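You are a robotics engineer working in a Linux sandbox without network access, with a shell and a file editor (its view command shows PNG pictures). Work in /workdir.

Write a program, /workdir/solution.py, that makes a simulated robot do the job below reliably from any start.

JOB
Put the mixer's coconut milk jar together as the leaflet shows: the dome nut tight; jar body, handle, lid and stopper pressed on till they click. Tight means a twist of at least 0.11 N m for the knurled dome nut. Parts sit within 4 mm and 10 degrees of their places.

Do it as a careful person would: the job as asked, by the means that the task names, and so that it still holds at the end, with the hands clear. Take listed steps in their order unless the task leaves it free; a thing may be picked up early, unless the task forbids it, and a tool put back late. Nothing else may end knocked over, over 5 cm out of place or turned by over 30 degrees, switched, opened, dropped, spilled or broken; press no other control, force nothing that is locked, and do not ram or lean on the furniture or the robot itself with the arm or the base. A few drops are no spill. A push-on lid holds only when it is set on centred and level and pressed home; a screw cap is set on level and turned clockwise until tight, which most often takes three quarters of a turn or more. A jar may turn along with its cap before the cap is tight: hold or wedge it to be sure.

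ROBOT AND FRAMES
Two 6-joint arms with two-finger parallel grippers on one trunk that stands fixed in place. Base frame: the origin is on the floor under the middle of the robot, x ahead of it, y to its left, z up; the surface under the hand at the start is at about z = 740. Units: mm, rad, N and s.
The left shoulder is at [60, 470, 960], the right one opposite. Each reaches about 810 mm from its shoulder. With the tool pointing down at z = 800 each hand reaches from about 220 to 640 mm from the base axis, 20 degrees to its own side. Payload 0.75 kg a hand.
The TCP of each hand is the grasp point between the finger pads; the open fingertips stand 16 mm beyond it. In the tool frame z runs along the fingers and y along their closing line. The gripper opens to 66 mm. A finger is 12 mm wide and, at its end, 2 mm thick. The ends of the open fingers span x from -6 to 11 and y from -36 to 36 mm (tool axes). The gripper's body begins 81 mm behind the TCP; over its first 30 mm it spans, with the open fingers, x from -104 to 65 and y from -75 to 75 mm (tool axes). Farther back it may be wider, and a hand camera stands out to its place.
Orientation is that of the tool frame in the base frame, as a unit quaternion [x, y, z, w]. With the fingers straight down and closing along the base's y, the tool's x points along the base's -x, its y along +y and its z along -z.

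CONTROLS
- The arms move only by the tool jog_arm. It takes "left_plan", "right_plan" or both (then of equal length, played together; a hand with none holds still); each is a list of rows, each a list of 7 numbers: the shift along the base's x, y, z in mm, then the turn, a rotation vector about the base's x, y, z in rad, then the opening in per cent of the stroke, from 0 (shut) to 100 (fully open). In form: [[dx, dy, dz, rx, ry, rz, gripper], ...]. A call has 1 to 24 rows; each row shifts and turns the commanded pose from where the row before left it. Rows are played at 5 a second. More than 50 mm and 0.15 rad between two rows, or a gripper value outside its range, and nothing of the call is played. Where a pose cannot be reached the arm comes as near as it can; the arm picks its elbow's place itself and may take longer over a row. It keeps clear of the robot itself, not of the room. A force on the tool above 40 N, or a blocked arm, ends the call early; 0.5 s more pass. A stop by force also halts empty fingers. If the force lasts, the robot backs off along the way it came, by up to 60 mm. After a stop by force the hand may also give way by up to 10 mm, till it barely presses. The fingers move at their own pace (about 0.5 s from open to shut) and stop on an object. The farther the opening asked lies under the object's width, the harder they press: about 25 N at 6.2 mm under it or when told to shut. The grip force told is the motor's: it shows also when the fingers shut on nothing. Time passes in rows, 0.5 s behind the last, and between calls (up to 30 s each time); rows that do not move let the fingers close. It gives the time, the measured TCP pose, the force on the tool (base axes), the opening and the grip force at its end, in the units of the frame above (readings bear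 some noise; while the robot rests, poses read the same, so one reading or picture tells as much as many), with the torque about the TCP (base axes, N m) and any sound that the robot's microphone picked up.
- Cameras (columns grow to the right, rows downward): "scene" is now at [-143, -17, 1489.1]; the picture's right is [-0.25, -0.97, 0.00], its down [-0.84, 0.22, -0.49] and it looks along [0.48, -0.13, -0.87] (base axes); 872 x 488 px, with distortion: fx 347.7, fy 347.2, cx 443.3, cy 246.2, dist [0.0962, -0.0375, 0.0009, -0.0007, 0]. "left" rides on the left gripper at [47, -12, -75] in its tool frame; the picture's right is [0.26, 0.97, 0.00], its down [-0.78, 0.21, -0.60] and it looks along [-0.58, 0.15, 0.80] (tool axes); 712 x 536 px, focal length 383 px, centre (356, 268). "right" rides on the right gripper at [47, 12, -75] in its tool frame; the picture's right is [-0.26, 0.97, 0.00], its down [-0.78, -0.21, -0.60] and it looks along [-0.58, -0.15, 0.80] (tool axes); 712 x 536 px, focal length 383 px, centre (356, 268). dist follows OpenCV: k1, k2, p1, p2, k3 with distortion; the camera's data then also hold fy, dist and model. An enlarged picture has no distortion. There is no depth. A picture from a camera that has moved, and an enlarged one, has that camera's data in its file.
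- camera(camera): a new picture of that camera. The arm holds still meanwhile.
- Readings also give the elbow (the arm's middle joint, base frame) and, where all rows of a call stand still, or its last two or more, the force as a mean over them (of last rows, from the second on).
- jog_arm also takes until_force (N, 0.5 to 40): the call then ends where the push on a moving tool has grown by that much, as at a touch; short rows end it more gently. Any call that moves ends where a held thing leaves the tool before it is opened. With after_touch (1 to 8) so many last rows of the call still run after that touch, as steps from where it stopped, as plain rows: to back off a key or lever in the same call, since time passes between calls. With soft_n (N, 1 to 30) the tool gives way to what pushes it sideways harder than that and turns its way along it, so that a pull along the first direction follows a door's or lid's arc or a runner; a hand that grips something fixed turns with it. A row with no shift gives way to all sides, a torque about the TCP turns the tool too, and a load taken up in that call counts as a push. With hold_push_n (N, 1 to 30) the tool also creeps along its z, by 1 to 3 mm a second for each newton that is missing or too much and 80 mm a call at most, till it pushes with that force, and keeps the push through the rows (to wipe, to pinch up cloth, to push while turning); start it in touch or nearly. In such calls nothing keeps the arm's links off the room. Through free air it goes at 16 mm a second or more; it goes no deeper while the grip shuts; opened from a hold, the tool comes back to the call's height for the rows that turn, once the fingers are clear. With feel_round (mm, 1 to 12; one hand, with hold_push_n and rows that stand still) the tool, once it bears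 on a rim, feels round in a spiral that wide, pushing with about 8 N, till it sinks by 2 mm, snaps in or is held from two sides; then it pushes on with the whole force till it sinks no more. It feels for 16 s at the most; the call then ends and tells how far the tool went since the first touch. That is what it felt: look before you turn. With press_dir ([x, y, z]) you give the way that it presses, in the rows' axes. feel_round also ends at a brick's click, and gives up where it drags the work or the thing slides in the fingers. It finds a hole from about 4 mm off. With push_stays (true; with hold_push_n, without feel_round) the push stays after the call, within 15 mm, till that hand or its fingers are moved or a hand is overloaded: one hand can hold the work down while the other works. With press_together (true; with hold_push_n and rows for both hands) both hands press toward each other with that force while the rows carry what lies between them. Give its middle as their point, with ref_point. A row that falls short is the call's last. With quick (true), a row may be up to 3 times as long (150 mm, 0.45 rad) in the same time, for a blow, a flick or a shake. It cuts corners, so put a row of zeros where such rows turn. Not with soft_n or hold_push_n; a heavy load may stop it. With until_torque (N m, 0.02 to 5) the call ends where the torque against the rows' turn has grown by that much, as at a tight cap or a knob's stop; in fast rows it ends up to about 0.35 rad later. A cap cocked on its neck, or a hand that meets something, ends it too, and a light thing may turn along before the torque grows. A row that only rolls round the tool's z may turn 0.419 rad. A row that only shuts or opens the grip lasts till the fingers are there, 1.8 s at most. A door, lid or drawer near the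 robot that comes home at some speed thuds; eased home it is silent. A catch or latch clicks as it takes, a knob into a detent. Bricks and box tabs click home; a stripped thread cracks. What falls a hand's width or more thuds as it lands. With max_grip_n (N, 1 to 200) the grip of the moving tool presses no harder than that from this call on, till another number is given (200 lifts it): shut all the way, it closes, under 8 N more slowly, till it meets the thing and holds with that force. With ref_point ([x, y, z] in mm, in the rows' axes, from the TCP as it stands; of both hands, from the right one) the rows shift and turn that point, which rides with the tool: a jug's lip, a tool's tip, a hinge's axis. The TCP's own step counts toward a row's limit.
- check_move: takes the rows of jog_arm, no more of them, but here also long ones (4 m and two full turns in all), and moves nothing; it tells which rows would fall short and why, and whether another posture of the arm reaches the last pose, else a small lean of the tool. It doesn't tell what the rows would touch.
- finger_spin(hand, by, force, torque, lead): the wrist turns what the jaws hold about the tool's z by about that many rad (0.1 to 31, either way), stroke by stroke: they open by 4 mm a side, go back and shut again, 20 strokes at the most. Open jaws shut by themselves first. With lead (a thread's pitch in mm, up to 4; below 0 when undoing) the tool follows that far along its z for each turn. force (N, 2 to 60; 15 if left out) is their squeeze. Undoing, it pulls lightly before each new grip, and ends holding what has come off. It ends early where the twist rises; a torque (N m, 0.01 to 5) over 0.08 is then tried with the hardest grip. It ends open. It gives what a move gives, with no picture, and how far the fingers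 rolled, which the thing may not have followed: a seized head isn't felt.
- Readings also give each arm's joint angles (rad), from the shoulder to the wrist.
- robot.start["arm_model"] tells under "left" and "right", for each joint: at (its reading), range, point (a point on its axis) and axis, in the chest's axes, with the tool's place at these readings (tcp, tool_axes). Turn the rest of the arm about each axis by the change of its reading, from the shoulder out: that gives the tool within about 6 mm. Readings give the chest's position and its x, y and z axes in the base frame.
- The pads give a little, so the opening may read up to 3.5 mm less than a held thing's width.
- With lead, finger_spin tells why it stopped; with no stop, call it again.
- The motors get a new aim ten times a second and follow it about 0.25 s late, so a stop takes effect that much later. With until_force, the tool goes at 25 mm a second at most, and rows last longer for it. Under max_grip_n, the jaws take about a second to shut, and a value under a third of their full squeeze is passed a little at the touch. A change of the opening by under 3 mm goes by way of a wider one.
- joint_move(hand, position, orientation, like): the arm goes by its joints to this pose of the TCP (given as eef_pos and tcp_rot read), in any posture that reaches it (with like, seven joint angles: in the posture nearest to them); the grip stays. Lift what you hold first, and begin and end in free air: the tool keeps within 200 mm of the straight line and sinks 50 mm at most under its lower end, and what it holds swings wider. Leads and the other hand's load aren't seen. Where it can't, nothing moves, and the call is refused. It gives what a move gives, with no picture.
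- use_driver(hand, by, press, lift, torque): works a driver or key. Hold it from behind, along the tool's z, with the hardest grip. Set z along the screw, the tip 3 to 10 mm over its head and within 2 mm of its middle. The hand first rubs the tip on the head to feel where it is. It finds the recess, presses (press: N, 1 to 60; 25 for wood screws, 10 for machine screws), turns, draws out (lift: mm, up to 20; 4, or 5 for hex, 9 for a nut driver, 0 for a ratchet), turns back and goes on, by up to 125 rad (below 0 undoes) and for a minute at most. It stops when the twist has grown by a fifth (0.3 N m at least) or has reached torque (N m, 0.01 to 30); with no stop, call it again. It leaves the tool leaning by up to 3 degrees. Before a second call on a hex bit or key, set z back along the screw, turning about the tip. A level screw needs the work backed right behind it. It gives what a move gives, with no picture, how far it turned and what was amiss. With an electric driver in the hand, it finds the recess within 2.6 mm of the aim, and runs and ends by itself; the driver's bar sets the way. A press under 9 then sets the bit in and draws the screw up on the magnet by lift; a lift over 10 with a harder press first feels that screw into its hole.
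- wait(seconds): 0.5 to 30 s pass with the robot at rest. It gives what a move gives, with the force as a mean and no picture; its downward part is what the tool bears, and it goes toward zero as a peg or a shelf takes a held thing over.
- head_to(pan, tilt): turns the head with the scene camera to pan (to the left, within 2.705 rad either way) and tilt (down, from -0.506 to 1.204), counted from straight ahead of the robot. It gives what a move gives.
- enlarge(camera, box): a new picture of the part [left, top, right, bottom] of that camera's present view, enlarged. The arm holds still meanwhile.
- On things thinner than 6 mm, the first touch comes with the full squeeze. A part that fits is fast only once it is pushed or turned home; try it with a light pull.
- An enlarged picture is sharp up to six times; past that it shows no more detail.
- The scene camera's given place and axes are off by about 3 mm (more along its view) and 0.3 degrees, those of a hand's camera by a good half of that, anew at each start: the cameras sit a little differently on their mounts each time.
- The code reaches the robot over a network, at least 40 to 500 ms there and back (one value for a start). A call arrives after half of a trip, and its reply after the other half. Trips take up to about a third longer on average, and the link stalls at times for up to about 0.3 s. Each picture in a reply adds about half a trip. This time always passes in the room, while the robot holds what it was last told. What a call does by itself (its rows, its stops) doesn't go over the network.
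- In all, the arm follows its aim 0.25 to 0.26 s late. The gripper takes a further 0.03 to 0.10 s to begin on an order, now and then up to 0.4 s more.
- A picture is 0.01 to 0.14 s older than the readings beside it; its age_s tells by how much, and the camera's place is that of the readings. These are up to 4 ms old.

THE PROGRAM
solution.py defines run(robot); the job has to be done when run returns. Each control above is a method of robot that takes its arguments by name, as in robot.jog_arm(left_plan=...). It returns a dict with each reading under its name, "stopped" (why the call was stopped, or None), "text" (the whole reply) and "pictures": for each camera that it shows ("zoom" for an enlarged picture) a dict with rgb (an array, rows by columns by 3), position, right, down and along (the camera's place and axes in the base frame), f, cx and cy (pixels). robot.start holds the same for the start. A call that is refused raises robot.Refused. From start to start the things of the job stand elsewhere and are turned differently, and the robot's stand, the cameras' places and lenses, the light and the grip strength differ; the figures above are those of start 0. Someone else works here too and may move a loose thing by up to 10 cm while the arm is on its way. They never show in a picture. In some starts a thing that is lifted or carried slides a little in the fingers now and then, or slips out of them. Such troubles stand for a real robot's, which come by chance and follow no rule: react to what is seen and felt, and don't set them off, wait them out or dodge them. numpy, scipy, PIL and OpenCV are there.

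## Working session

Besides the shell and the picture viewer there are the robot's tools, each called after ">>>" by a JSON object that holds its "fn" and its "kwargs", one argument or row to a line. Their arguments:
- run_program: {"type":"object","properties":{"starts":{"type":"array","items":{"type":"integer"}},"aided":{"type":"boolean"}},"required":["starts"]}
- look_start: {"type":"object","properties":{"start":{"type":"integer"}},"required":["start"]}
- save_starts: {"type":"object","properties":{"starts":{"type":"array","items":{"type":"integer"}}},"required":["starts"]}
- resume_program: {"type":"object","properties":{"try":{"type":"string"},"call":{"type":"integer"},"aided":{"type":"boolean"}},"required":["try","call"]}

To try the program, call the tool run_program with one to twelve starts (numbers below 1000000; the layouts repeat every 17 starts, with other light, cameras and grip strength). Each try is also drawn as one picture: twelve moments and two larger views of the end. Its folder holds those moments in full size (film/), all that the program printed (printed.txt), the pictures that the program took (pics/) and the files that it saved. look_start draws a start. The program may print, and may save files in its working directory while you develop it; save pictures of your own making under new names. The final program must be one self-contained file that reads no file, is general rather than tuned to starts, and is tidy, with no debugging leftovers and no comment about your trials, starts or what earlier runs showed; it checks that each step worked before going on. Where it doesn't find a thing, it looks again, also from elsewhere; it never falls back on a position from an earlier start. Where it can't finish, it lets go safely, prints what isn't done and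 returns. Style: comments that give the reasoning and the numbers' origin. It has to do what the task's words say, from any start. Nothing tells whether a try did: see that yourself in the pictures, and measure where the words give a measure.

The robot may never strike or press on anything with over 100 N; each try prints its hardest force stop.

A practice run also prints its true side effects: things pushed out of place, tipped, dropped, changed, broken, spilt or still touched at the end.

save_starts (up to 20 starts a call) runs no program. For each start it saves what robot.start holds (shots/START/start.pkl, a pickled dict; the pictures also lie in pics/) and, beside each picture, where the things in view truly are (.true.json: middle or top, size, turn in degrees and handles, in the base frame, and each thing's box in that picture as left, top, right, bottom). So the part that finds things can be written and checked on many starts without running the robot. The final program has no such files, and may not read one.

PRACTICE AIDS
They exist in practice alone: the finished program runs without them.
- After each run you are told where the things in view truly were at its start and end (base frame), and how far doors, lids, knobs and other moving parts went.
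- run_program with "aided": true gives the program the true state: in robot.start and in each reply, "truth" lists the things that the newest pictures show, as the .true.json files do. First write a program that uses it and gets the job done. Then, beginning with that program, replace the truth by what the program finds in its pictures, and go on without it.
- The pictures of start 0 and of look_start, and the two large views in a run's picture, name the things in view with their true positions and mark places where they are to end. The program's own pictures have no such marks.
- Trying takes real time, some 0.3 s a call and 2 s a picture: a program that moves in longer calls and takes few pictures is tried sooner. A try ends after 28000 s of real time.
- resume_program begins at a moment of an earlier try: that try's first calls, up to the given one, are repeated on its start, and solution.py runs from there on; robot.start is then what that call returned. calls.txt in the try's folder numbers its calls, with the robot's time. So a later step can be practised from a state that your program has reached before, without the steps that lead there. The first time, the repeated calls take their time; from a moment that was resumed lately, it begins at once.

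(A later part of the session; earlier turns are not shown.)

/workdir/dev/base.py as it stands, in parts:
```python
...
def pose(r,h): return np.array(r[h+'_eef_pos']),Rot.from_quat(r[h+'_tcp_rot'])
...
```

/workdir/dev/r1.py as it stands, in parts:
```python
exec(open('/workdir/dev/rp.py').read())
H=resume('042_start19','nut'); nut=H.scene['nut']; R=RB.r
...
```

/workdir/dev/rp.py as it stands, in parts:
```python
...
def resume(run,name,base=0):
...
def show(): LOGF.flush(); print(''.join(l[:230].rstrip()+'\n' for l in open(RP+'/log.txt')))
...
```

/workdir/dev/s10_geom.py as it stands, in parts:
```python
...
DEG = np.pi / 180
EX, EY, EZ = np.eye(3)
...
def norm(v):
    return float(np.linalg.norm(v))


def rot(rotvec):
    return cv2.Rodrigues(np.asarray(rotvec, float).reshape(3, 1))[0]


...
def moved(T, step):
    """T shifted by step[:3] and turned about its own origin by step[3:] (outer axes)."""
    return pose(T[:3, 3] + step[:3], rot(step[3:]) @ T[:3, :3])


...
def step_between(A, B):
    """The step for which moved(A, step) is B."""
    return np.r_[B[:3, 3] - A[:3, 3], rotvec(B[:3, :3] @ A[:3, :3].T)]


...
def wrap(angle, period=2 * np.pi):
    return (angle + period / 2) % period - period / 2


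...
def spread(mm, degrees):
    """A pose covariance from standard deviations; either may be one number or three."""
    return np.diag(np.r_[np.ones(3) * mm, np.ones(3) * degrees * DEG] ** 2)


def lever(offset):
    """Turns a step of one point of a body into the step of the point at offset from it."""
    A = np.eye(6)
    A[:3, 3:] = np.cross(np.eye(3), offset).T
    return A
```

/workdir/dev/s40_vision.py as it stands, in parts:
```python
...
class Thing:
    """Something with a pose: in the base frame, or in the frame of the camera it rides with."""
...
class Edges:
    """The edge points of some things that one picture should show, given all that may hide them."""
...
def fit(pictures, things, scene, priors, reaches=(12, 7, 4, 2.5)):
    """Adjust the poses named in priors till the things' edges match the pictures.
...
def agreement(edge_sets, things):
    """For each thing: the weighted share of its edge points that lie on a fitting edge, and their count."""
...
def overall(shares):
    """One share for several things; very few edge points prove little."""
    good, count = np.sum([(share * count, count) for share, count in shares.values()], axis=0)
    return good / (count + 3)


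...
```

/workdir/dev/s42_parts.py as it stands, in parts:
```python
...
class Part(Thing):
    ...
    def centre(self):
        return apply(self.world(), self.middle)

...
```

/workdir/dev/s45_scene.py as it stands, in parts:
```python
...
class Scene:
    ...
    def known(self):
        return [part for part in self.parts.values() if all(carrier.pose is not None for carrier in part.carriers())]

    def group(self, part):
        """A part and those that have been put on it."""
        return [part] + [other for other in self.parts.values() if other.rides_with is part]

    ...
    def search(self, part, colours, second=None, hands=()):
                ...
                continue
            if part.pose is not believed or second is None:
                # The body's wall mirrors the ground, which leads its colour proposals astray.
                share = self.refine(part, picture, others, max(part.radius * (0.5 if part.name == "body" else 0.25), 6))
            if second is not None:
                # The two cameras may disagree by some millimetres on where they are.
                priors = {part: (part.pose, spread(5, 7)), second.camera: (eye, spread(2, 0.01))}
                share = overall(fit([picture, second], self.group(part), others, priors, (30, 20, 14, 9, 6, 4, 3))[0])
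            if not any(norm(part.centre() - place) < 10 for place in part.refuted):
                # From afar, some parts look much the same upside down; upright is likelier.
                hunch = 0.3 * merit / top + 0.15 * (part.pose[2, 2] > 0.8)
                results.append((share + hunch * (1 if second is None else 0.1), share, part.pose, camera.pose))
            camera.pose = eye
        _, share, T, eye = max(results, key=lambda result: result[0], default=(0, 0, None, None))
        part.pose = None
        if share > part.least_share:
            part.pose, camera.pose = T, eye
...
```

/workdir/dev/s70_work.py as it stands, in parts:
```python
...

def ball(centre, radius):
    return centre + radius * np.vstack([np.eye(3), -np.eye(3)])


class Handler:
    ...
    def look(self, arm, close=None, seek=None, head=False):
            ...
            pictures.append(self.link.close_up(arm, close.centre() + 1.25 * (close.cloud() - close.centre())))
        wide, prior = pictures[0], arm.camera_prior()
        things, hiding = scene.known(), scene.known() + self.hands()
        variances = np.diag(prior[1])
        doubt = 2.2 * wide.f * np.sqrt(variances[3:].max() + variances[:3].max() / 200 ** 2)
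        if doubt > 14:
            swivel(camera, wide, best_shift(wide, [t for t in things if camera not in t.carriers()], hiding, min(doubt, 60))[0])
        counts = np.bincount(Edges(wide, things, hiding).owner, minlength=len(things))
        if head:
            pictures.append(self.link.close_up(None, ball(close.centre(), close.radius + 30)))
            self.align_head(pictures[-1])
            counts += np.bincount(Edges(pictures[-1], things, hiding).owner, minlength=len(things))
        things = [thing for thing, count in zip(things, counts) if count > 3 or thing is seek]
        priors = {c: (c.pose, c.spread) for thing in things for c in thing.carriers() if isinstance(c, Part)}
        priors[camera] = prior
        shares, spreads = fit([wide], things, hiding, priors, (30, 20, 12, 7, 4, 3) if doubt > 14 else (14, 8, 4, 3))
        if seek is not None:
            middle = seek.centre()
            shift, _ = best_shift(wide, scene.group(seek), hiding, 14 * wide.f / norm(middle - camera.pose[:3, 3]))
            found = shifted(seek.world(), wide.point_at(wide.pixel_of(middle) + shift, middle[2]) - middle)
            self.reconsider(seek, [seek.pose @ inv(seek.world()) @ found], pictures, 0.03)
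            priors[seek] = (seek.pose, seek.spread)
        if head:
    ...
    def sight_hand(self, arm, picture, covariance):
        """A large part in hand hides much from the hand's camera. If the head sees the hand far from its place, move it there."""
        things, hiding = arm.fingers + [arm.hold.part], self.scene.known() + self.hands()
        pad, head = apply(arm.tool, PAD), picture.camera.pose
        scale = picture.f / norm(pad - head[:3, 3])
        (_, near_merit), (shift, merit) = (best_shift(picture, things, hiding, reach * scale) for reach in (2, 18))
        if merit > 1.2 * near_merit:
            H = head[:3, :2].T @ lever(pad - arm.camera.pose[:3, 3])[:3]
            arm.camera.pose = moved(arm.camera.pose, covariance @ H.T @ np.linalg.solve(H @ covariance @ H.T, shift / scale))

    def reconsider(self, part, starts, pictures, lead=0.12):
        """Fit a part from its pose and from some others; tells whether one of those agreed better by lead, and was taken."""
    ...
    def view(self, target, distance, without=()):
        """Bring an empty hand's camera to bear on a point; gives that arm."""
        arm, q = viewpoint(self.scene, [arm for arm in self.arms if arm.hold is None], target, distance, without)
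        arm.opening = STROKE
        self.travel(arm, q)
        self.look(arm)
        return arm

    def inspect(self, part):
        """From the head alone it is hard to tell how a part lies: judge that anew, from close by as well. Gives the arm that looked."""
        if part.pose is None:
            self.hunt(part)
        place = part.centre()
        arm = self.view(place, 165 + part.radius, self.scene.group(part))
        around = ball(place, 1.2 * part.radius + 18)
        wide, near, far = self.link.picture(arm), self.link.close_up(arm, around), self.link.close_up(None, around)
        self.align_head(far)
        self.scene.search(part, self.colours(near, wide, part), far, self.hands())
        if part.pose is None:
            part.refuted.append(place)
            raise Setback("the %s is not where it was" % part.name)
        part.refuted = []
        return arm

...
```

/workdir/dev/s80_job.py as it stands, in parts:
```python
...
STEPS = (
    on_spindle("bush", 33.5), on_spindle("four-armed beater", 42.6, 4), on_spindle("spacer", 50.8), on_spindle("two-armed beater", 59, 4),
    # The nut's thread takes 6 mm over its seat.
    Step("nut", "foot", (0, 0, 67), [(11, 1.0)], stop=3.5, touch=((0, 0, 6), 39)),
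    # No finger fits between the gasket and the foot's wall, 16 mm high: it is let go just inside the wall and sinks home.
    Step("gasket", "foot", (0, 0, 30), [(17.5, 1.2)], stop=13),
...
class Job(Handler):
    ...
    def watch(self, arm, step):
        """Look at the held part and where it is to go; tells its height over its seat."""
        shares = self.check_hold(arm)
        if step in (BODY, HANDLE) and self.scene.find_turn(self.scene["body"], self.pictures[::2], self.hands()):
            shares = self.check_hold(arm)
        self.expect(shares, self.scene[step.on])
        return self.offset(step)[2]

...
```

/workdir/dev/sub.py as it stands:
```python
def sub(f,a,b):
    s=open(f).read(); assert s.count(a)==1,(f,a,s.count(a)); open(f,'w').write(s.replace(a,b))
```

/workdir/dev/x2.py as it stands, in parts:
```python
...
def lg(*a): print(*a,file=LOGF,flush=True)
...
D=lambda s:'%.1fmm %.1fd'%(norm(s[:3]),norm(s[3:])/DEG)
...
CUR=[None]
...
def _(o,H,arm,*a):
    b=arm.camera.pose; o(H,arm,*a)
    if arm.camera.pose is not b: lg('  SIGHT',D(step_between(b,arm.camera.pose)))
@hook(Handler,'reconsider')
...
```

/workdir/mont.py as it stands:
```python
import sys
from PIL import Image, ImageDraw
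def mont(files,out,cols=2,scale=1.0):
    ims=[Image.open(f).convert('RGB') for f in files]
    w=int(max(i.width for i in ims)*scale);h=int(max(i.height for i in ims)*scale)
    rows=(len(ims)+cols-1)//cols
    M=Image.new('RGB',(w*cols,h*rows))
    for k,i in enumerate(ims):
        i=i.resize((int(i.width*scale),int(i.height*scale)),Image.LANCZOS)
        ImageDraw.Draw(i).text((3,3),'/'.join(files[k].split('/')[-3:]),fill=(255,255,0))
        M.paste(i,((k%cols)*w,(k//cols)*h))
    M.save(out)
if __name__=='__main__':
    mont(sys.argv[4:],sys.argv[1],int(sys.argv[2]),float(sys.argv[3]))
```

```bash
cd /workdir; cat dev/rp.py; cat dev/sec.sh; cat dev/mk.sh; cat dev/sub.py; W=250 dev/sec.sh 049_start48 body lid | head -70
```

```text
# offline replay: exec this, then H=resume('042_start19','nut'); H.fit_part(...) etc. Output goes to /tmp/rp
import glob,os,sys,shutil
RP=os.environ.get('RP','/tmp/rp'); shutil.rmtree(RP,ignore_errors=True); os.makedirs(RP); os.chdir(RP)
exec(''.join(open(f).read() for f in sorted(glob.glob('/workdir/dev/s[0-9][0-9]_*.py'))+['/workdir/dev/harness.py','/workdir/dev/x2.py']))
class Ended(Exception): pass
class Replay:
    class Refused(Exception): pass
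    def __init__(s,run):
        d='/workdir/runs/%s/'%run; s.L=pickle.load(open(d+'log.pkl','rb')); P=[p for p in sorted(glob.glob(d+'pics/*.png'),key=lambda p:int(os.path.basename(p).split('_')[0])) if '/000_' not in p]
        I=[i for i,(n,k,r) in enumerate(s.L) if i and r['pictures']]; s.pic=dict(zip(I[::-1],P[::-1])); s.i=0; s.d=d
        s.start=s.L[0][2]
        for c,p in s.start['pictures'].items():
            if os.path.exists(d+'pics/000_%s.png'%c): p['rgb']=cv2.imread(d+'pics/000_%s.png'%c)[:,:,::-1].copy()
    def __getattr__(s,n):
        def f(**k):
            # moves may differ in number; pictures must come in order
            j=s.i+1
            if n in('camera','enlarge'):
                while j<len(s.L) and s.L[j][0] not in('camera','enlarge'):
                    j+=1
                    for a in HH[0].arms: a.take_readings(s.L[j-1][2])
                if j>=len(s.L) or s.L[j][0]!=n or s.L[j][1]['camera']!=k['camera']: raise Ended('%d: %s %s'%(j,n,k))
            elif j>=len(s.L): raise Ended('end')
            elif s.L[j][0]!=n: return dict(s.L[s.i][2],heard=None)
            s.i=j; r=dict(s.L[j][2])
            if j in s.pic: r['pictures']={c:dict(p,rgb=cv2.imread(s.pic[j])[:,:,::-1].copy()) for c,p in r['pictures'].items()}
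            return r
        return f
def resume(run,name,base=0):
    global RB
    R=Replay(run); RB=Log(R); RB.count=lambda: R.i+base
    n,state=_U(open(R.d+'cp_%s.pkl'%name,'rb')).load(); R.i=n-base; RB.last=R.L[R.i][2]; H=HH[0]=state[1]
    for p in H.scene.parts.values():
        fresh=Part(p.name)
        for k,v in vars(fresh).items():
            if k not in('pose','rides_with','spread'): setattr(p,k,v)
    for o,f in ((H.scene,Scene()),):
        for k,v in vars(f).items(): vars(o).setdefault(k,v)
    return H
def checkpoint(*a): pass
def show(): LOGF.flush(); print(''.join(l[:230].rstrip()+'\n' for l in open(RP+'/log.txt')))
def load(run,name):
    global RB
    RB=type('X',(),dict(count=lambda s:0,last={},clock=0))()
    n,state=_U(open('/workdir/runs/%s/cp_%s.pkl'%(run,name),'rb')).load(); HH[0]=state[1]; return state[1]
#!/bin/bash
# sec.sh RUN from to  [grep filter]
awk "/===== $2/{p=1} /===== $3/{p=0} p" /workdir/runs/$1/log.txt | sed 's/TRUE//; s/  */ /g; s/\[ /[/g' | cut -c1-${W:-200}
#!/bin/bash
cd /workdir/dev; cat s[0-9][0-9]_*.py harness.py "$@" > ../solution.py; python3 -m py_compile ../solution.py
def sub(f,a,b):
    s=open(f).read(); assert s.count(a)==1,(f,a,s.count(a)); open(f,'w').write(s.replace(a,b))
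===== body #103 t203
[cp body call 103]
 PLAN handle 2.7s cost 24.2 (r 220 11>11 [491. -372.][0.9 0. 0.5]) (r 17 59>0 [425. -57.])
 PLAN handle 3.7s cost 15.1 (r 19 39>20 [347. -103.])
 PLAN handle 1.3s cost 18.5 (r 18 49>10 [393. -182.])
 PLAN handle 1.4s cost 17.6 (r 18 49>10 [471. -136.])
 L25 #105 l 2.8mm 3.1d | foot 0.92/135 1.1mm 0.0d | body 0.82/73 3.2mm 1.5d 
 INSPECT L26 #108 38s body [437. 84. 798.] y-61 t83 -> [437. 85. 797.] y-61 t83 ['0.71 t83', '0.58 t84', '0.29 t83', '0.17 t89'] r body [438, 83, 798] y-61.0 t83
 PLAN body 6.0s cost 16.2 (r 103 53>31 [410. -120.])
 L27 #112 r 0.6mm 0.3d | body 0.76/241 1.4mm 2.6d 
 L28 #114 r 0.3mm 0.3d | body 0.84/85 0.1mm 0.3d 
 L29 #116 r 0.6mm 0.3d | body 0.92/104 0.8mm 0.5d 
 L30 #121 r 0.6mm 0.1d | foot 0.88/13 0.8mm 0.0d | body 0.74/323 0.6mm 0.8d 
 TOOK w4.3 q [1.04 0.68 1.57 -1.49 0.35 1.49] inhand [-2. -0.2 -1. -0.3 -0.4 -1.3] [437. 84. 820.] y-60 t83 r body [438, 81, 820] y-61.0 t83
 INSERT q [0.59 0.31 1.79 0.59 1.02 1.26]
[cp in_body call 123]
 L31 #126 r 0.8mm 0.5d | foot 0.76/326 0.2mm 0.3d | body 0.91/405 5.9mm 2.9d off [-5. -2.8 21.4] rot [0.1 3.1 -1.1] r foot [411, -122, 779] y-15.0 t0 | r body [398, -122, 854] y165.0 t3
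 L32 #133 r 0.1mm 0.1d | foot 0.76/366 0.2mm 0.0d | body 0.91/418 0.3mm 0.2d off [1. 0.7 22.3] rot [-0.1 0. -0.2] r foot [411, -122, 779] y-15.0 t0 | r body [401, -118, 854] y166.0 t0
 L33 #137 r 0.6mm 0.2d | foot 0.82/330 0.2mm 0.1d | body 0.89/371 0.4mm 0.2d off [-2.3 -0.1 84.3] rot [0.2 0.2 0.6] r foot [411, -122, 779] y-15.0 t0 | r body [398, -120, 916] y166.0 t0
 L34 #141 r 0.7mm 0.2d | foot 0.80/308 0.2mm 0.1d | body 0.93/436 1.2mm 0.5d off [-2.4 -2.7 12.4] rot [-0.4 0.4 -0.5] r foot [411, -122, 779] y-15.0 t0 | r body [398, -121, 845] y165.0 t0
 L35 #147 r 0.1mm 0.1d | foot 0.76/319 0.2mm 0.0d | body 0.94/429 0.1mm 0.1d off [0.4 -0.1 12.7] rot [-0. 0. -0.1] r foot [411, -122, 779] y-15.0 t0 | r body [400, -119, 845] y166.0 t0
 L36 #151 r 0.1mm 0.0d | foot 0.73/327 0.6mm 0.0d | body 0.92/410 0.1mm 0.1d off [0.2 -0.6 1.4] rot [0.1 0. -0.3] r foot [411, -122, 779] y-15.0 t0 | r body [400, -120, 834] y165.0 t0
 #152 heard: snap [array([0.2, 1.6, 7.4])]
 press 4 [0.2 1.6 7.4] [362.4 -153.3 878.5] w 3.9 r foot [410, -123, 780] y-15.0 t1 | r body [400, -121, 831] y166.0 t1
 press 1 [1.9 3. 4.3] [362.5 -153.2 878.6] w 3.9 r foot [410, -123, 780] y-14.0 t1 | r body [400, -121, 831] y166.0 t1
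 L37 #160 r 0.9mm 0.1d | foot 0.75/365 0.3mm 0.1d | body 0.92/590 2.0mm 0.5d off [1.2 -0.3 -1.6] rot [-0.1 0. 0.5] r foot [411, -123, 779] y-15.0 t0 | r body [400, -120, 831] y166.0 t0
 MISFIT 2.0
 DONE r foot [411, -123, 779] y-15.0 t0 | r body [400, -120, 831] y166.0 t0
===== handle #160 t351
[cp hand call 160]
 L38 #162 r 0.6mm 0.4d | body 0.62/35 0.2mm 0.2d | handle 0.96/82 1.3mm 0.9d 
 INSPECT L39 #165 9s handle [278. -184. 752.] y132 t59 -> [279. -184. 751.] y131 t60 ['0.91 t60', '0.90 t60', '0.24 t58', '0.18 t89'] handle [279, -187, 755] y131.0 t59
 PLAN handle 2.4s cost 15.2 (r 19 40>20 [349. -102.])
 L40 #168 r 0.2mm 0.2d | body 0.66/7 0.1mm 0.0d | handle 0.98/294 2.4mm 0.9d 
 L41 #170 r 0.6mm 0.1d | handle 0.97/69 1.4mm 0.5d 
 L42 #173 r 0.1mm 0.0d | handle 0.89/73 0.5mm 0.7d 
 L43 #178 r 1.0mm 0.2d | body 0.55/20 0.1mm 0.4d | handle 0.85/260 2.1mm 1.5d 
 TOOK w18.8 q [0.45 0.5 2.02 0.76 1.02 -2.45] inhand [-1.8 -0.4 -2.1 0.4 -1.1 -0.8] [277. -184. 781.] y133 t60 handle [279, -187, 781] y131.0 t59
 INSERT q [1.09 0.37 1.54 -0.42 1.2 -1.66]
[cp in_hand call 179]
 SIGHT 10.6mm 0.7d
 L44 #182 r 0.3mm 0.3d | body 0.47/167 0.3mm 0.8d | handle 0.82/172 2.4mm 1.5d off [0.6 7.2 49.8] rot [-0.6 -1.5 -5.8] r body [400, -120, 831] y166.0 t0 | handle [326, -97, 885] y163.0 t1
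 TURN body -3
 SIGHT 16.1mm 1.7d
 L45 #185 r 1.1mm 0.2d | body 0.53/165 0.4mm 1.9d | handle 0.82/173 0.4mm 0.3d off [-4.2 3.9 46.7] rot [-0.9 -1.8 -3.3] r body [400, -120, 831] y166.0 t0 | handle [325, -98, 884] y163.0 t1
 SIGHT 10.1mm 1.0d
 L46 #189 r 0.8mm 0.2d | body 0.34/167 0.2mm 1.3d | handle 0.86/164 0.7mm 0.4d off [-3.9 -3.9 21.8] rot [-0.1 0.1 3.4] r body [400, -120, 831] y166.0 t0 | handle [329, -103, 862] y166.0 t1
 TURN body -99
 SIGHT 8.4mm 1.0d
 L47 #192 r 0.5mm 0.1d | body 0.47/117 0.3mm 0.6d | handle 0.76/171 1.0mm 1.6d 
SETBACK #192 the right arm cannot reach that far @ ['fit_part', 'put_on', 'insert', 'aim', 'line', 'joints_for']
RECOVER #192
SURVEY L48 #201 foot [409. -119. 779.] y75 t0; bush [286. -337. 764.] y-90 t0; four-a [286. -467. 763.] y-90 t0; spacer [351. -337. 763.] y-90 t0; two-ar [366. -467. 763.] y-90 t0; nut [500. -445. 762.] y-0 t0; gasket [487. -540. 755.] y1 t14; sleeve
===== handle #201 t416
 PLAN handle 7.3s cost 37.5 (r 19 2>39 [447. 153.][0.9 0. 0.5]) (l 23 1>1 [359. 84.][0.9 0. 0.5]) (l 60 21>35 [380. 12.] AIR) (r 16 55>10 [444. -62.])
 L49 #206 r 0.4mm 0.3d | handle 0.75/288 1.6mm 1.0d 
 L50 #214 l 1.9mm 0.3d | body 0.03/32 0.0mm 0.0d | handle 0.98/68 0.8mm 0.9d 
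 INSPECT L51 #217 9s handle [436. 132. 766.] y61 t59 -> [436. 132. 766.] y61 t58 ['0.96 t58', '0.95 t58', '0.41 t62', '0.37 t86'] handle [437, 130, 767] y60.0 t59
 PLAN handle 1.6s cost 27.0 (l 23 2>1 [359. 84.][0.9 0. 0.5]) (l 60 21>35 [380. 12.] AIR) (r 16 55>10 [445. -63.])
 L52 #220 l 1.2mm 0.4d | handle 0.99/261 2.9mm 2.5d 
 L53 #222 l 0.8mm 0.1d | handle 1.00/114 1.2mm 1.8d 
 L54 #225 l 0.4mm 0.1d | handle 0.99/139 1.1mm 1.4d 
 L55 #230 l 0.7mm 0.1d | body 0.00/11 0.0mm 0.0d | handle 0.92/367 0.7mm 1.0d 
 TOOK w18.8 q [0.8 0.75 1.27 -0.01 1.13 1.83] inhand [-0.7 -1.5 -0.7 0.4 -1. 1.6] [436. 133. 794.] y58 t59 handle [436, 130, 794] y59.0 t59
 L56 #234 l 1.6mm 0.4d | body 0.58/16 0.1mm 0.1d | handle 0.84/364 0.7mm 0.4d 
 L57 #241 l 0.6mm 0.3d | handle 0.98/81 1.1mm 1.6d 
 INSPECT L58 #244 18s handle [336. 95. 765.] y-31 t59 -> [336. 95. 765.] y-30 t59 ['0.97 t59', '0.96 t58', '0.36 t90', '0.21 t88'] handle [338, 93, 767] y-29.0 t59
 PLAN handle 2.0s cost 20.0 (l 60 21>35 [380. 12.] AIR) (r 16 55>10 [445. -62.])
 L59 #247 l 1.2mm 0.1d | handle 0.93/239 3.4mm 1.8d 
 L60 #249 l 0.6mm 0.1d | handle 1.00/107 1.1mm 0.9d 
```

```bash
cd /workdir; for s in 50 57 60 61 62; do echo "--- $s"; grep -B1 -A2 SIGHT runs/049_start$s/log.txt | sed 's/TRUE//; s/  */ /g; s/\[ /[/g' | cut -c1-230; done; sed -n 195,225p runs/049_start49/log.txt | sed 's/TRUE//; s/  */ /g; s/\[ /[/g' | cut -c1-230
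```

```text
--- 50
 L35 #150 r 0.0mm 0.0d | foot 0.69/464 0.1mm 0.0d | sleeve 0.60/473 0.3mm 0.1d off [0.5 -0.6 26.9] rot [0. 0.1 -0. ] r foot [454, -115, 779] y-104.0 t0 | sleeve [454, -116, 849] y-129.0 t0
 SIGHT 13.6mm 1.2d
 L36 #154 r 0.1mm 0.0d | foot 0.75/424 0.1mm 0.1d | sleeve 0.58/464 3.7mm 2.2d off [-1.7 -0.8 16.2] rot [-0.2 1.9 -0. ] r foot [454, -115, 779] y-104.0 t0 | sleeve [455, -116, 836] y-129.0 t0
 L37 #159 r 0.1mm 0.0d | foot 0.74/418 0.2mm 0.0d | sleeve 0.61/456 2.1mm 1.1d off [-2. -0.5 14.8] rot [0. 2.5 -0. ] r foot [454, -115, 779] y-104.0 t0 | sleeve [456, -116, 834] y-129.0 t1
--
 L106 #457 l 0.2mm 0.0d | lid 0.85/244 0.3mm 0.0d 
 SIGHT 12.7mm 0.3d
 L107 #465 l 2.6mm 0.1d | lid 0.85/721 0.8mm 0.2d 
 TOOK w36.9 q [0.34 0.86 1.29 0.17 1.66 0.25] inhand [-2.1 0.2 1.9 -0.2 -0.5 -0.1] [415. 307. 780.] y178 t0 ar lid [413, 309, 780] y112.0 t0
--- 57
 L98 #412 r 0.0mm 0.1d | sleeve 0.60/215 0.2mm 0.0d 
 SIGHT 4.9mm 0.7d
 L99 #417 r 1.1mm 0.3d | sleeve 0.63/471 1.9mm 1.5d 
 TOOK w2.7 q [1.17 0.79 0.98 -0.02 1.41 -1.33] inhand [0.9 -0.8 -2.3 1. 0.1 1.1] [302. 60. 828.] y6 t1 sleeve [296, 59, 828] y-112.0 t1
--
 L146 #620 l 0.0mm 0.0d | lid 0.82/245 0.2mm 0.0d 
 SIGHT 6.3mm 0.5d
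 L147 #627 l 1.9mm 0.1d | lid 0.82/724 0.5mm 0.1d 
 TOOK w37.0 q [0.6 0.94 1.09 0.38 1.73 0.56] inhand [-0.6 0.1 1.7 -0.4 -0.4 -0.1] [376. 164. 792.] y0 t0 ar lid [370, 161, 791] y61.0 t0
--- 60
 L106 #451 l 0.4mm 0.1d | sleeve 0.80/162 1.1mm 0.3d 
 SIGHT 8.1mm 1.0d
 L107 #459 l 4.1mm 0.9d | sleeve 0.67/511 1.7mm 0.8d 
 TOOK w2.7 q [0.32 0.69 1.16 0.06 1.42 0.09] inhand [0. 1.1 1.9 -0.4 0.3 -0.5] [528. 273. 828.] y-10 t2 sleeve [522, 274, 828] y-27.0 t1
--
[cp in_slee call 460]
 SIGHT 5.4mm 0.4d
 L108 #463 l 7.0mm 1.1d | foot 0.73/401 2.1mm 0.2d | sleeve 0.67/437 0.7mm 0.4d off [3.8 7.5 37.9] rot [1.1 0.3 0. ] r foot [303, -68, 779] y-107.0 t0 | sleeve [309, -62, 858] y56.0 t2
 L109 #467 l 0.4mm 0.1d | foot 0.73/393 0.3mm 0.2d | sleeve 0.66/451 0.4mm 0.2d off [0.1 -1. 38.5] rot [-0.4 0.4 -0. ] r foot [303, -68, 779] y-107.0 t0 | sleeve [305, -69, 860] y56.0 t2
--- 61
 TOOK w14.8 q [0.24 0.69 1.48 0.2 1. 1.18] inhand [0.2 0.1 0.4 -0.4 -0.4 0.2] [535. 324. 777.] y149 t90 handle [536, 323, 778] y149.0 t91
 SIGHT 4.6mm 0.3d
 L148 #629 l 2.8mm 0.2d | body 0.74/159 0.1mm 0.3d | handle 0.75/368 1.6mm 1.3d 
 L149 #632 r 0.7mm 0.2d | body 0.74/52 0.0mm 0.1d | handle 0.76/197 3.7mm 3.9d 
--
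 L166 #714 l 0.1mm 0.0d | lid 0.87/260 0.7mm 0.1d 
 SIGHT 4.1mm 0.2d
 L167 #723 l 1.3mm 0.1d | lid 0.80/598 1.2mm 0.3d 
 TOOK w36.6 q [0.95 0.77 1.45 -0.7 1.24 -0.72] inhand [-0.1 -0.1 -0.5 0.8 0.3 -0.3] [429. 183. 788.] y-88 t12 ar lid [429, 184, 788] y34.0 t11
--- 62
[cp in_slee call 455]
 SIGHT 4.4mm 0.1d
 L109 #458 l 3.0mm 0.4d | foot 0.84/221 1.8mm 0.1d | sleeve 0.47/389 0.5mm 0.2d off [-2.3 -4.6 47.6] rot [-0.2 0.3 -0. ] r foot [333, -138, 779] y0.0 t0 | sleeve [332, -142, 868] y14.0 t1
 L110 #462 l 0.8mm 0.1d | foot 0.86/224 1.0mm 0.0d | sleeve 0.48/388 0.1mm 0.1d off [-0.3 -1.5 40.6] rot [0.1 -0.2 -0. ] r foot [333, -138, 779] y0.0 t0 | sleeve [332, -139, 862] y14.0 t1
 INSPECT L110 #468 32s body [633. 136. 805.] y76 t0 -> [632. 137. 804.] y76 t0 ['0.66 t0', '0.54 t0', '0.45 t1', '0.17 t5'] r body [625, 134, 804] y76.0 t0
 PLAN body 2.6s cost 30.1 (l 231 21>21 [552. 67.][0. 0. 1.]) (r 281 41>41 [481. -158.])
 L111 #472 l 1.0mm 0.2d | body 0.77/184 5.5mm 0.7d 
 L112 #474 l 0.7mm 0.1d | body 0.80/48 1.3mm 1.4d 
 L113 #477 l 0.3mm 0.1d | body 0.68/52 0.4mm 0.5d 
 L114 #482 l 0.3mm 0.1d | body 0.63/229 2.1mm 1.1d 
 TOOK w4.4 q [0.55 0.85 0.92 0.19 1.09 2.38] inhand [0.4 2.2 -0.9 -0.8 0.3 0.4] [631. 137. 822.] y76 t1 r body [621, 135, 825] y76.0 t1
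 L115 #486 l 0.3mm 0.2d | foot 0.94/63 0.9mm 0.1d | body 0.81/238 1.2mm 1.3d 
 L116 #493 l 0.8mm 0.4d | foot 0.91/38 0.9mm 0.6d | body 0.70/142 1.5mm 1.1d 
 INSPECT L117 #496 26s body [561. 74. 804.] y29 t0 -> [560. 74. 805.] y29 t0 ['0.71 t0', '0.23 t8', '0.18 t83', '0.17 t88'] r body [553, 71, 804] y30.0 t0
 PLAN body 5.0s cost 21.5 (r 281 41>41 [481. -157.])
 L118 #500 r 1.3mm 0.4d | body 0.62/247 1.3mm 0.2d 
 L119 #502 r 0.2mm 0.3d | body 0.68/81 1.0mm 0.0d 
 L120 #505 r 0.3mm 0.2d | body 0.72/69 0.1mm 0.0d 
 L121 #510 r 0.6mm 0.2d | foot 0.93/66 1.4mm 0.4d | body 0.63/188 2.4mm 1.3d 
 TOOK w4.7 q [0.78 0.98 0.77 0.54 0.86 -1.05] inhand [0.2 1.6 -1.6 0.8 0.4 0.9] [558. 72. 824.] y27 t1 r body [552, 71, 824] y29.0 t1
 INSERT q [0.93 0.63 1.06 -0.69 1.35 1.27]
[cp in_body call 512]
 L122 #515 r 1.4mm 0.3d | foot 0.93/39 0.7mm 0.7d | body 0.40/244 1.1mm 0.7d off [-2. 2.4 99.9] rot [0.3 0.7 0.6] r foot [473, -160, 779] y12.0 t0 | r body [474, -168, 931] y-75.0 t1
 TURN body 39
 L123 #518 r 0.8mm 0.2d | foot 0.92/33 0.9mm 0.1d | body 0.40/222 0.4mm 0.2d off [-3.9 2.8 99.4] rot [0.5 0.8 39.5] r foot [473, -160, 779] y12.0 t0 | r body [474, -168, 929] y-75.0 t1
SETBACK #518 the right arm cannot reach that far @ ['fit_part', 'put_on', 'insert', 'aim', 'line', 'joints_for']
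RECOVER #518
SURVEY L124 #526 foot [481. -159. 779.] y12 t0; handle [429. -2. 762.] y-146 t48; lid [452. 261. 767.] y-0 t4; stoppe [407. -91. 756.] y-0 t0; small [478. -351. 753.] y-92 t0; large [496. 133. 788.] y-88 t0; leafle [793. -190. 873
===== body #526 t794
 PLAN handle 3.1s cost 41.5 (r 60 32>35 [380. -12.] AIR) (l 19 25>39 [453. 111.][0.9 0. 0.5]) (l 60 21>35 [380. 12.] AIR) (r 16 55>10 [544. -146.])
 PLAN handle 3.8s cost 25.0 (r 60 32>21 [525. -384.][0.9 0. 0.5]) (r 17 59>0 [468. -96.])
 PLAN handle 2.8s cost 20.8 (r 221 12>1 [561. -348.][0.9 0. 0.5]) (r 17 59>0 [418. -173.])
 PLAN handle 2.8s cost 20.7 (r 221 12>1 [561. -360.][0.9 0. 0.5]) (r 17 59>0 [495. -222.])
 PLAN body 12.0s cost 14.8 (r 281 24>41 [481. -159.])
SETBACK #526 the right arm cannot reach that far @ ['fit_part', 'put_on', 'fetch', 'joints_for']
```

```bash
cd /workdir; sed -n '/^def best_shift/,/^def [a-z]/p' dev/s40_vision.py; sed -n '/^def fit/,$p' dev/s40_vision.py | head -90; rm -f /tmp/m.png; python3 mont.py /tmp/m.png 1 0.8 runs/049_start48/look044.jpg runs/049_start48/look046.jpg
```

```text
def best_shift(picture, things, scene, reach):
    """The shift in the picture, up to reach pixels, that lays the things' edges best on it, and its merit."""
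    edges = Edges(picture, things, scene, spacing=10.0)
    if len(edges.local) < 8:
        return np.zeros(2), 0.0
    pixels, shift = picture.project(edges.in_camera()), np.zeros(2)
    stride = max(reach / 14, 2.0)
    for count, stride in ((int(reach / stride), stride), (3, stride / 3)):
        line = np.arange(-count, count + 1) * stride
        shifts = shift + np.stack(np.meshgrid(line, line), axis=-1).reshape(-1, 2)
        strength = edges.strength(pixels[:, None] + shifts, float(np.clip(np.round(stride * 0.7), 1, 6)))
        merit = edges.weight @ (strength / (strength + 0.12)) / edges.weight.sum()
        shift = shifts[merit.argmax()]
    return shift, float(merit.max())


def fit(pictures, things, scene, priors, reaches=(12, 7, 4, 2.5)):
    """Adjust the poses named in priors till the things' edges match the pictures.

    priors maps a Thing (a camera, too) to (its expected pose, the covariance of
    a step from there). reaches are the search widths in pixels, round by round.
    Returns the share of each thing's edge points that found their edge and
    their number, and the covariance left in each adjusted pose.
    """
    free = list(priors)
    slot = {thing: slice(6 * k, 6 * k + 6) for k, thing in enumerate(free)}
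    stiffness = {thing: np.linalg.inv(priors[thing][1]) for thing in free}
    H = np.eye(6 * len(free))
    for number, reach in enumerate(reaches):
        if number == 0 or reaches[number - 1] > 5:
            edge_sets = [e for e in (Edges(p, things, scene) for p in pictures) if len(e.local)]
        matches = [e.search(reach, float(np.clip(np.round(reach / 5), 1, 4))) for e in edge_sets]
        for scale in (reach / 2, reach / 3, reach / 4):
            H, g = np.zeros_like(H), np.zeros(len(H))
            for thing in free:
                H[slot[thing], slot[thing]] = stiffness[thing]
                g[slot[thing]] = stiffness[thing] @ step_between(thing.pose, priors[thing][0])
            for edges, (target, found) in zip(edge_sets, matches):
                J, miss = _edge_equations(edges, target, slot, len(H))
                # Neighbouring points err alike, so each counts as if 3 px uncertain.
                weight = edges.weight * found / (1 + (miss / scale) ** 2) ** 2 / max(3.0, reach / 2) ** 2
                H += J.T @ (J * weight[:, None])
                g += J.T @ (weight * miss)
            step = np.linalg.solve(H, g)
            for thing in free:
                thing.pose = moved(thing.pose, step[slot[thing]])
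    covariance = np.linalg.inv(H)
    return agreement(edge_sets, things), {thing: covariance[slot[thing], slot[thing]] for thing in free}


def _edge_equations(edges, target, slot, size):
    """Each point's miss along its normal, and how the free poses' steps would move it."""
    picture, camera = edges.picture, edges.picture.camera
    X = edges.in_camera()
    miss = np.sum((target - picture.project(X)) * edges.normal, axis=1)
    slope = picture.f / X[:, 2:] * np.c_[edges.normal, -np.sum(edges.normal * X[:, :2], axis=1) / X[:, 2]]
    slope, X = slope @ camera.pose[:3, :3].T, apply(camera.pose, X)
    J = np.zeros((len(X), size))

    def add(rows, thing, sign):
        if thing in slot:
            axes = np.eye(3) if thing.rides_with is None else thing.rides_with.world()[:3, :3]
            turning = np.cross(X[rows] - thing.world()[:3, 3], slope[rows])
            J[rows, slot[thing]] += sign * np.c_[slope[rows] @ axes, turning @ axes]

    for k, thing in enumerate(edges.things):
        rows, T = edges.owner == k, thing.world()
        # A round solid's edges tell nothing about its turn.
        around = unit(np.cross(T[:3, 2], X[rows] - T[:3, 3])) * edges.round[rows, None]
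        slope[rows] -= around * np.sum(around * slope[rows], axis=1, keepdims=True)
        for carrier in thing.carriers():
            add(rows, carrier, 1)
        add(rows, camera, -1)
    return J, miss


def agreement(edge_sets, things):
    """For each thing: the weighted share of its edge points that lie on a fitting edge, and their count."""
    good, total = np.zeros(len(things)), np.zeros(len(things))
    for edges in (e for e in edge_sets if len(e.local)):
        target, found = edges.search(3.0, 1.0)
        X = edges.in_camera()
        miss = np.linalg.norm(target - edges.picture.project(X), axis=1)
        good += np.bincount(edges.owner, edges.weight * found * (miss < 2.5), len(things))
        total += np.bincount(edges.owner, edges.weight, len(things))
    return {thing: (good[k] / max(total[k], 1e-9), total[k]) for k, thing in enumerate(things)}


def overall(shares):
    """One share for several things; very few edge points prove little."""
    good, count = np.sum([(share * count, count) for share, count in shares.values()], axis=0)
    return good / (count + 3)


def best_shift(picture, things, scene, reach):
    """The shift in the picture, up to reach pixels, that lays the things' edges best on it, and its merit."""
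    edges = Edges(picture, things, scene, spacing=10.0)
    if len(edges.local) < 8:
        return np.zeros(2), 0.0
    pixels, shift = picture.project(edges.in_camera()), np.zeros(2)
    stride = max(reach / 14, 2.0)
    for count, stride in ((int(reach / stride), stride), (3, stride / 3)):
        line = np.arange(-count, count + 1) * stride
        shifts = shift + np.stack(np.meshgrid(line, line), axis=-1).reshape(-1, 2)
        strength = edges.strength(pixels[:, None] + shifts, float(np.clip(np.round(stride * 0.7), 1, 6)))
        merit = edges.weight @ (strength / (strength + 0.12)) / edges.weight.sum()
```

View /tmp/m.png

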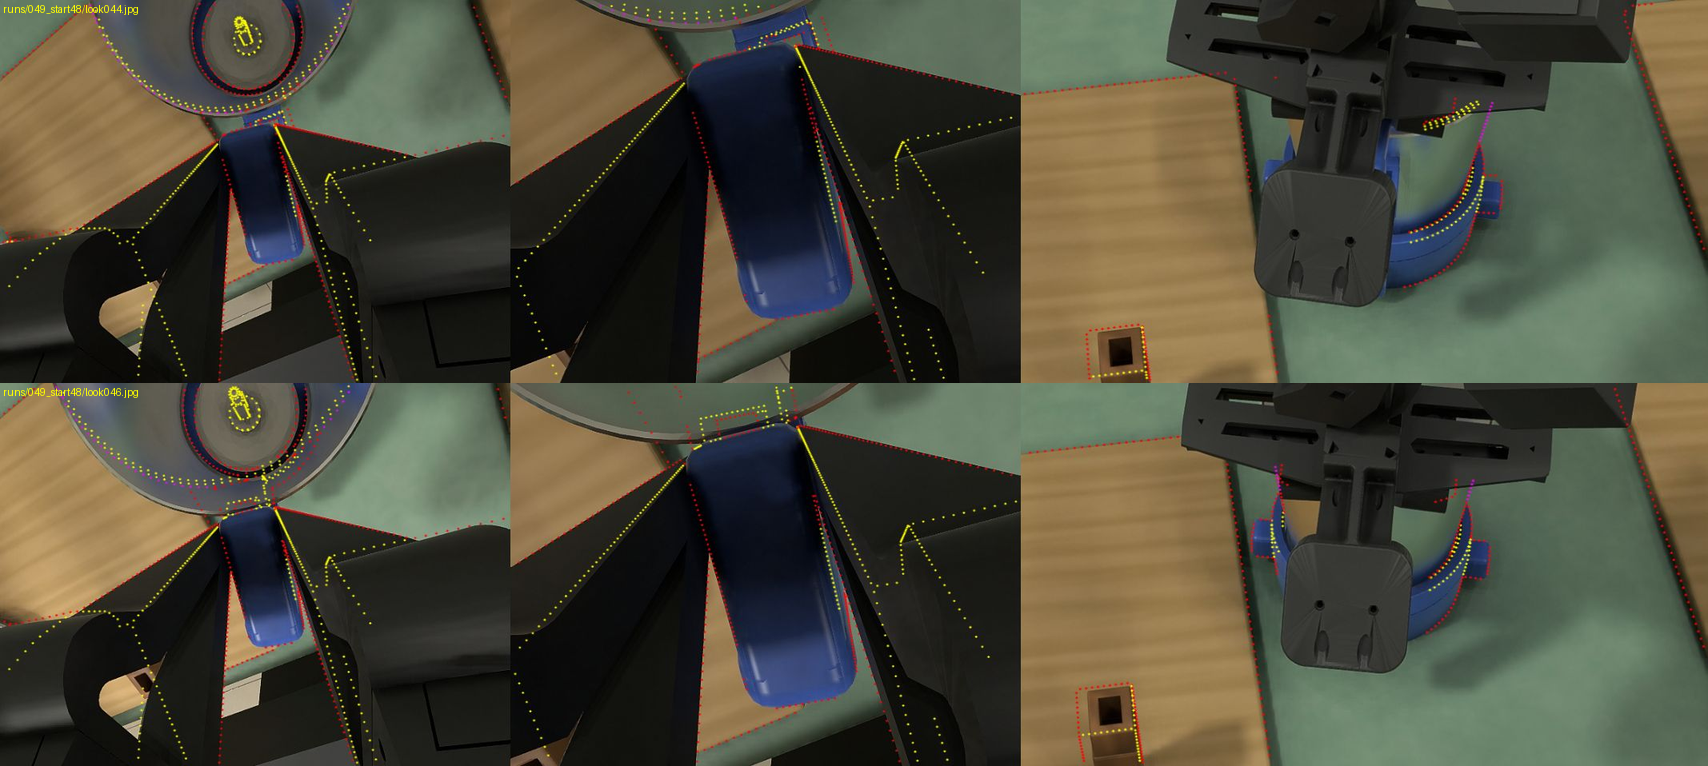

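```bash
cd /workdir; sed -n 228,240p runs/048_start46/log.txt | sed 's/TRUE//; s/  */ /g; s/\[ /[/g' | cut -c1-230; ls runs/048_start46/pics | wc -l; ls runs/048_start46/cp*; df -h /workdir | tail -1
cd dev; mkdir -p old/c11; cp s[0-9]*.py x2.py old/c11/
cat > /tmp/e.py <<'E'
from sub import sub
sub('s70_work.py','''        if head:
            priors[self.link.head] = (self.link.head.pose, spread(2, 0.05))
            if arm.hold:
                self.sight_hand(arm, pictures[-1], spreads[camera] + 0.2 * prior[1])
        if seek is not None or close is not None:
            shares, spreads = fit(pictures, things, hiding, priors, (16, 10, 6, 4, 3) if head else (8, 5, 3))
''','''        starts = [camera.pose]
        if head:
            priors[self.link.head] = (self.link.head.pose, spread(2, 0.05))
            starts += self.sight_hand(arm, pictures[-1], spreads[camera] + 0.2 * prior[1]) if arm.hold else []
        if seek is not None or close is not None:
            before, results = [thing.pose for thing in priors], []
            for start in starts:
                place(priors, before)
                camera.pose = start
                shares, spreads = fit(pictures, things, hiding, priors, (16, 10, 6, 4, 3) if head else (8, 5, 3))
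                results.append((overall(shares), shares, spreads, [thing.pose for thing in priors]))
            _, shares, spreads, poses = max(results, key=lambda result: result[0])
            place(priors, poses)
''')
sub('s70_work.py','''        """A large part in hand hides much from the hand's camera. If the head sees the hand far from its place, move it there."""''',
'''        """A large part in hand hides much from the hand's camera. Lists that camera's pose as the head has it, if that is far off."""''')
sub('s70_work.py','''        if merit > 1.2 * near_merit:
            H = head[:3, :2].T @ lever(pad - arm.camera.pose[:3, 3])[:3]
            arm.camera.pose = moved(arm.camera.pose, covariance @ H.T @ np.linalg.solve(H @ covariance @ H.T, shift / scale))
''','''        H = head[:3, :2].T @ lever(pad - arm.camera.pose[:3, 3])[:3]
        step = covariance @ H.T @ np.linalg.solve(H @ covariance @ H.T, shift / scale)
        return [moved(arm.camera.pose, step)] if merit > 1.2 * near_merit else []
''')
sub('s70_work.py','''def ball(centre, radius):''','''def place(things, poses):
    for thing, T in zip(things, poses):
        thing.pose = T


def ball(centre, radius):''')
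sub('s70_work.py','''        place = part.centre()
        arm = self.view(place, 165 + part.radius, self.scene.group(part))
        around = ball(place, 1.2 * part.radius + 18)''','''        spot = part.centre()
        arm = self.view(spot, 165 + part.radius, self.scene.group(part))
        around = ball(spot, 1.2 * part.radius + 18)''')
sub('s70_work.py','part.refuted.append(place)','part.refuted.append(spot)')
sub('s45_scene.py','norm(part.centre() - place) < 10 for place in part.refuted','norm(part.centre() - spot) < 10 for spot in part.refuted')
sub('x2.py','''    b=arm.camera.pose; o(H,arm,*a)
    if arm.camera.pose is not b: lg('  SIGHT',D(step_between(b,arm.camera.pose)))''','''    r=o(H,arm,*a)
    if r: lg('  SIGHT',D(step_between(r[0],arm.camera.pose)))
    return r''')
E
PYTHONPATH=. python3 /tmp/e.py; grep -n "\bplace\b *[=,)]" s[0-9]*.py | head
cat > /tmp/t1.py <<'E'
import sys
exec(open('/workdir/dev/rp.py').read())
import builtins
def ft(self, part, pictures, hands):
    start, results = part.pose, []
    marked = [member for member in self.group(part) if member.period]
    marks, rounds = ([Thing(member.name, [solid for solid in member.solids if isinstance(solid, kind)], np.eye(4), member) for member in marked] for kind in (Hull, Lathe))
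    hiding = rounds + list(hands) + [other for other in self.known() if other not in marked]
    period = max(member.period for member in marked)
    for yaw in np.arange(0, period, 3 * DEG):
        part.pose = start @ pose(R=rot(EZ * yaw))
        shares = agreement([Edges(picture, marks, hiding, 4.0) for picture in pictures], marks)
        s,c=list(shares.values())[0]
        results.append((round((s-0.4)*c,1),round(wrap(yaw)/DEG),round(s,2),round(c)))
    part.pose=start
    lg('FT now',[tuple(map(float,results[0]))],'best',[tuple(map(float,r)) for r in sorted(results)[::-1][:3]]); return False
Scene.find_turn=ft
run_,cp,k=sys.argv[1],sys.argv[2],int(sys.argv[3])
H=resume(run_,cp); st=STEPS[k]; CUR[0]=st; arm=[a for a in H.arms if a.hold][0]
try:
    for i in range(int(sys.argv[4])): H.watch(arm,st)
except Exception as e: print(repr(e))
show()
E
cd /tmp; export OMP_NUM_THREADS=1; (RP=/tmp/rp1 python3 t1.py 049_start49 in_body 7 2 > o1.txt 2>&1 &  RP=/tmp/rp2 python3 t1.py 048_start46 in_body 7 3 > o2.txt 2>&1; wait); cat o1.txt o2.txt
```

```text
===== body #614 t971
[cp body call 614]
 PLAN handle 1.0s cost 16.2 (l 114 9>35 [354. 30.] AIR) (r 17 45>0 [285. -40.])
 PLAN handle 0.8s cost 16.3 (l 114 9>35 [354. 30.] AIR) (r 17 45>0 [275. -131.])
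 PLAN handle 0.8s cost 16.2 (l 114 9>35 [354. 30.] AIR) (r 17 45>0 [365. -141.])
 PLAN handle 0.6s cost 17.0 (l 114 9>35 [354. 30.] AIR) (r 17 45>0 [376. -51.])
 L143 #616 l 1.0mm 0.5d | foot 0.93/21 0.6mm 0.6d | body 0.72/105 6.0mm 3.1d 
 TURN body 15
 INSPECT L144 #619 5s body [554. 79. 798.] y6 t3 -> [555. 84. 803.] y21 t2 ['0.61 t2', '0.22 t176', '0.16 t177', '0.14 t105'] r body [555, 81, 804] y20.0 t0
 PLAN body 3.2s cost 13.6 (l 160 11>12 [325. -91.])
 L145 #622 l 0.2mm 0.0d | body 0.89/152 2.5mm 2.2d 
 L146 #624 l 0.4mm 0.1d | body 0.79/25 1.2mm 0.8d 
 L147 #627 l 0.1mm 0.0d | body 0.78/31 0.2mm 0.9d 
754
runs/048_start46/cp_body.pkl
runs/048_start46/cp_bush.pkl
runs/048_start46/cp_four.pkl
runs/048_start46/cp_gask.pkl
runs/048_start46/cp_in_bush.pkl
runs/048_start46/cp_in_four.pkl
runs/048_start46/cp_in_gask.pkl
runs/048_start46/cp_in_nut.pkl
runs/048_start46/cp_in_slee.pkl
runs/048_start46/cp_in_spac.pkl
runs/048_start46/cp_in_two-.pkl
runs/048_start46/cp_nut.pkl
runs/048_start46/cp_slee.pkl
runs/048_start46/cp_spac.pkl
runs/048_start46/cp_two-.pkl
/dev/vda        252G  5.0G   77G   7% /
s70_work.py:186:        """Bring a point of the tool frame to within tolerance mm of its place, seen from above."""
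  L1 #515 r 1.4mm 0.3d | foot 0.93/39 0.7mm 0.7d | body 0.40/244 1.1mm 0.7d off [-2.   2.4 99.9] rot [0.3 0.7 0.6]  TRUE r foot [473, -160, 779] y12.0 t0 | r body [474, -168, 931] y-75.0 t1
FT now [(-10.7, 0.0, 0.01, 28.0)] best [(-0.0, 105.0, 0.0, 0.0), (-0.0, 102.0, 0.0, 0.0), (-0.0, 99.0, 0.0, 0.0)]
  L2 #518 r 0.8mm 0.2d | foot 0.93/33 0.9mm 0.1d | body 0.37/243 0.2mm 0.1d off [-3.8  2.8 99.4] rot [0.2 0.9 0.7]  TRUE r foot [473, -160, 779] y12.0 t0 | r body [474, -168, 929] y-75.0 t1
FT now [(-10.1, 0.0, 0.01, 26.0)] best [(2.4, 105.0, 1.0, 4.0), (-0.0, 102.0, 0.0, 0.0), (-0.0, 99.0, 0.0, 0.0)]

Traceback (most recent call last):
  File "/tmp/t1.py", line 19, in <module>
    H=resume(run_,cp); st=STEPS[k]; CUR[0]=st; arm=[a for a in H.arms if a.hold][0]
  File "<string>", line 32, in resume
FileNotFoundError: [Errno 2] No such file or directory: '/workdir/runs/048_start46/cp_in_body.pkl'
```

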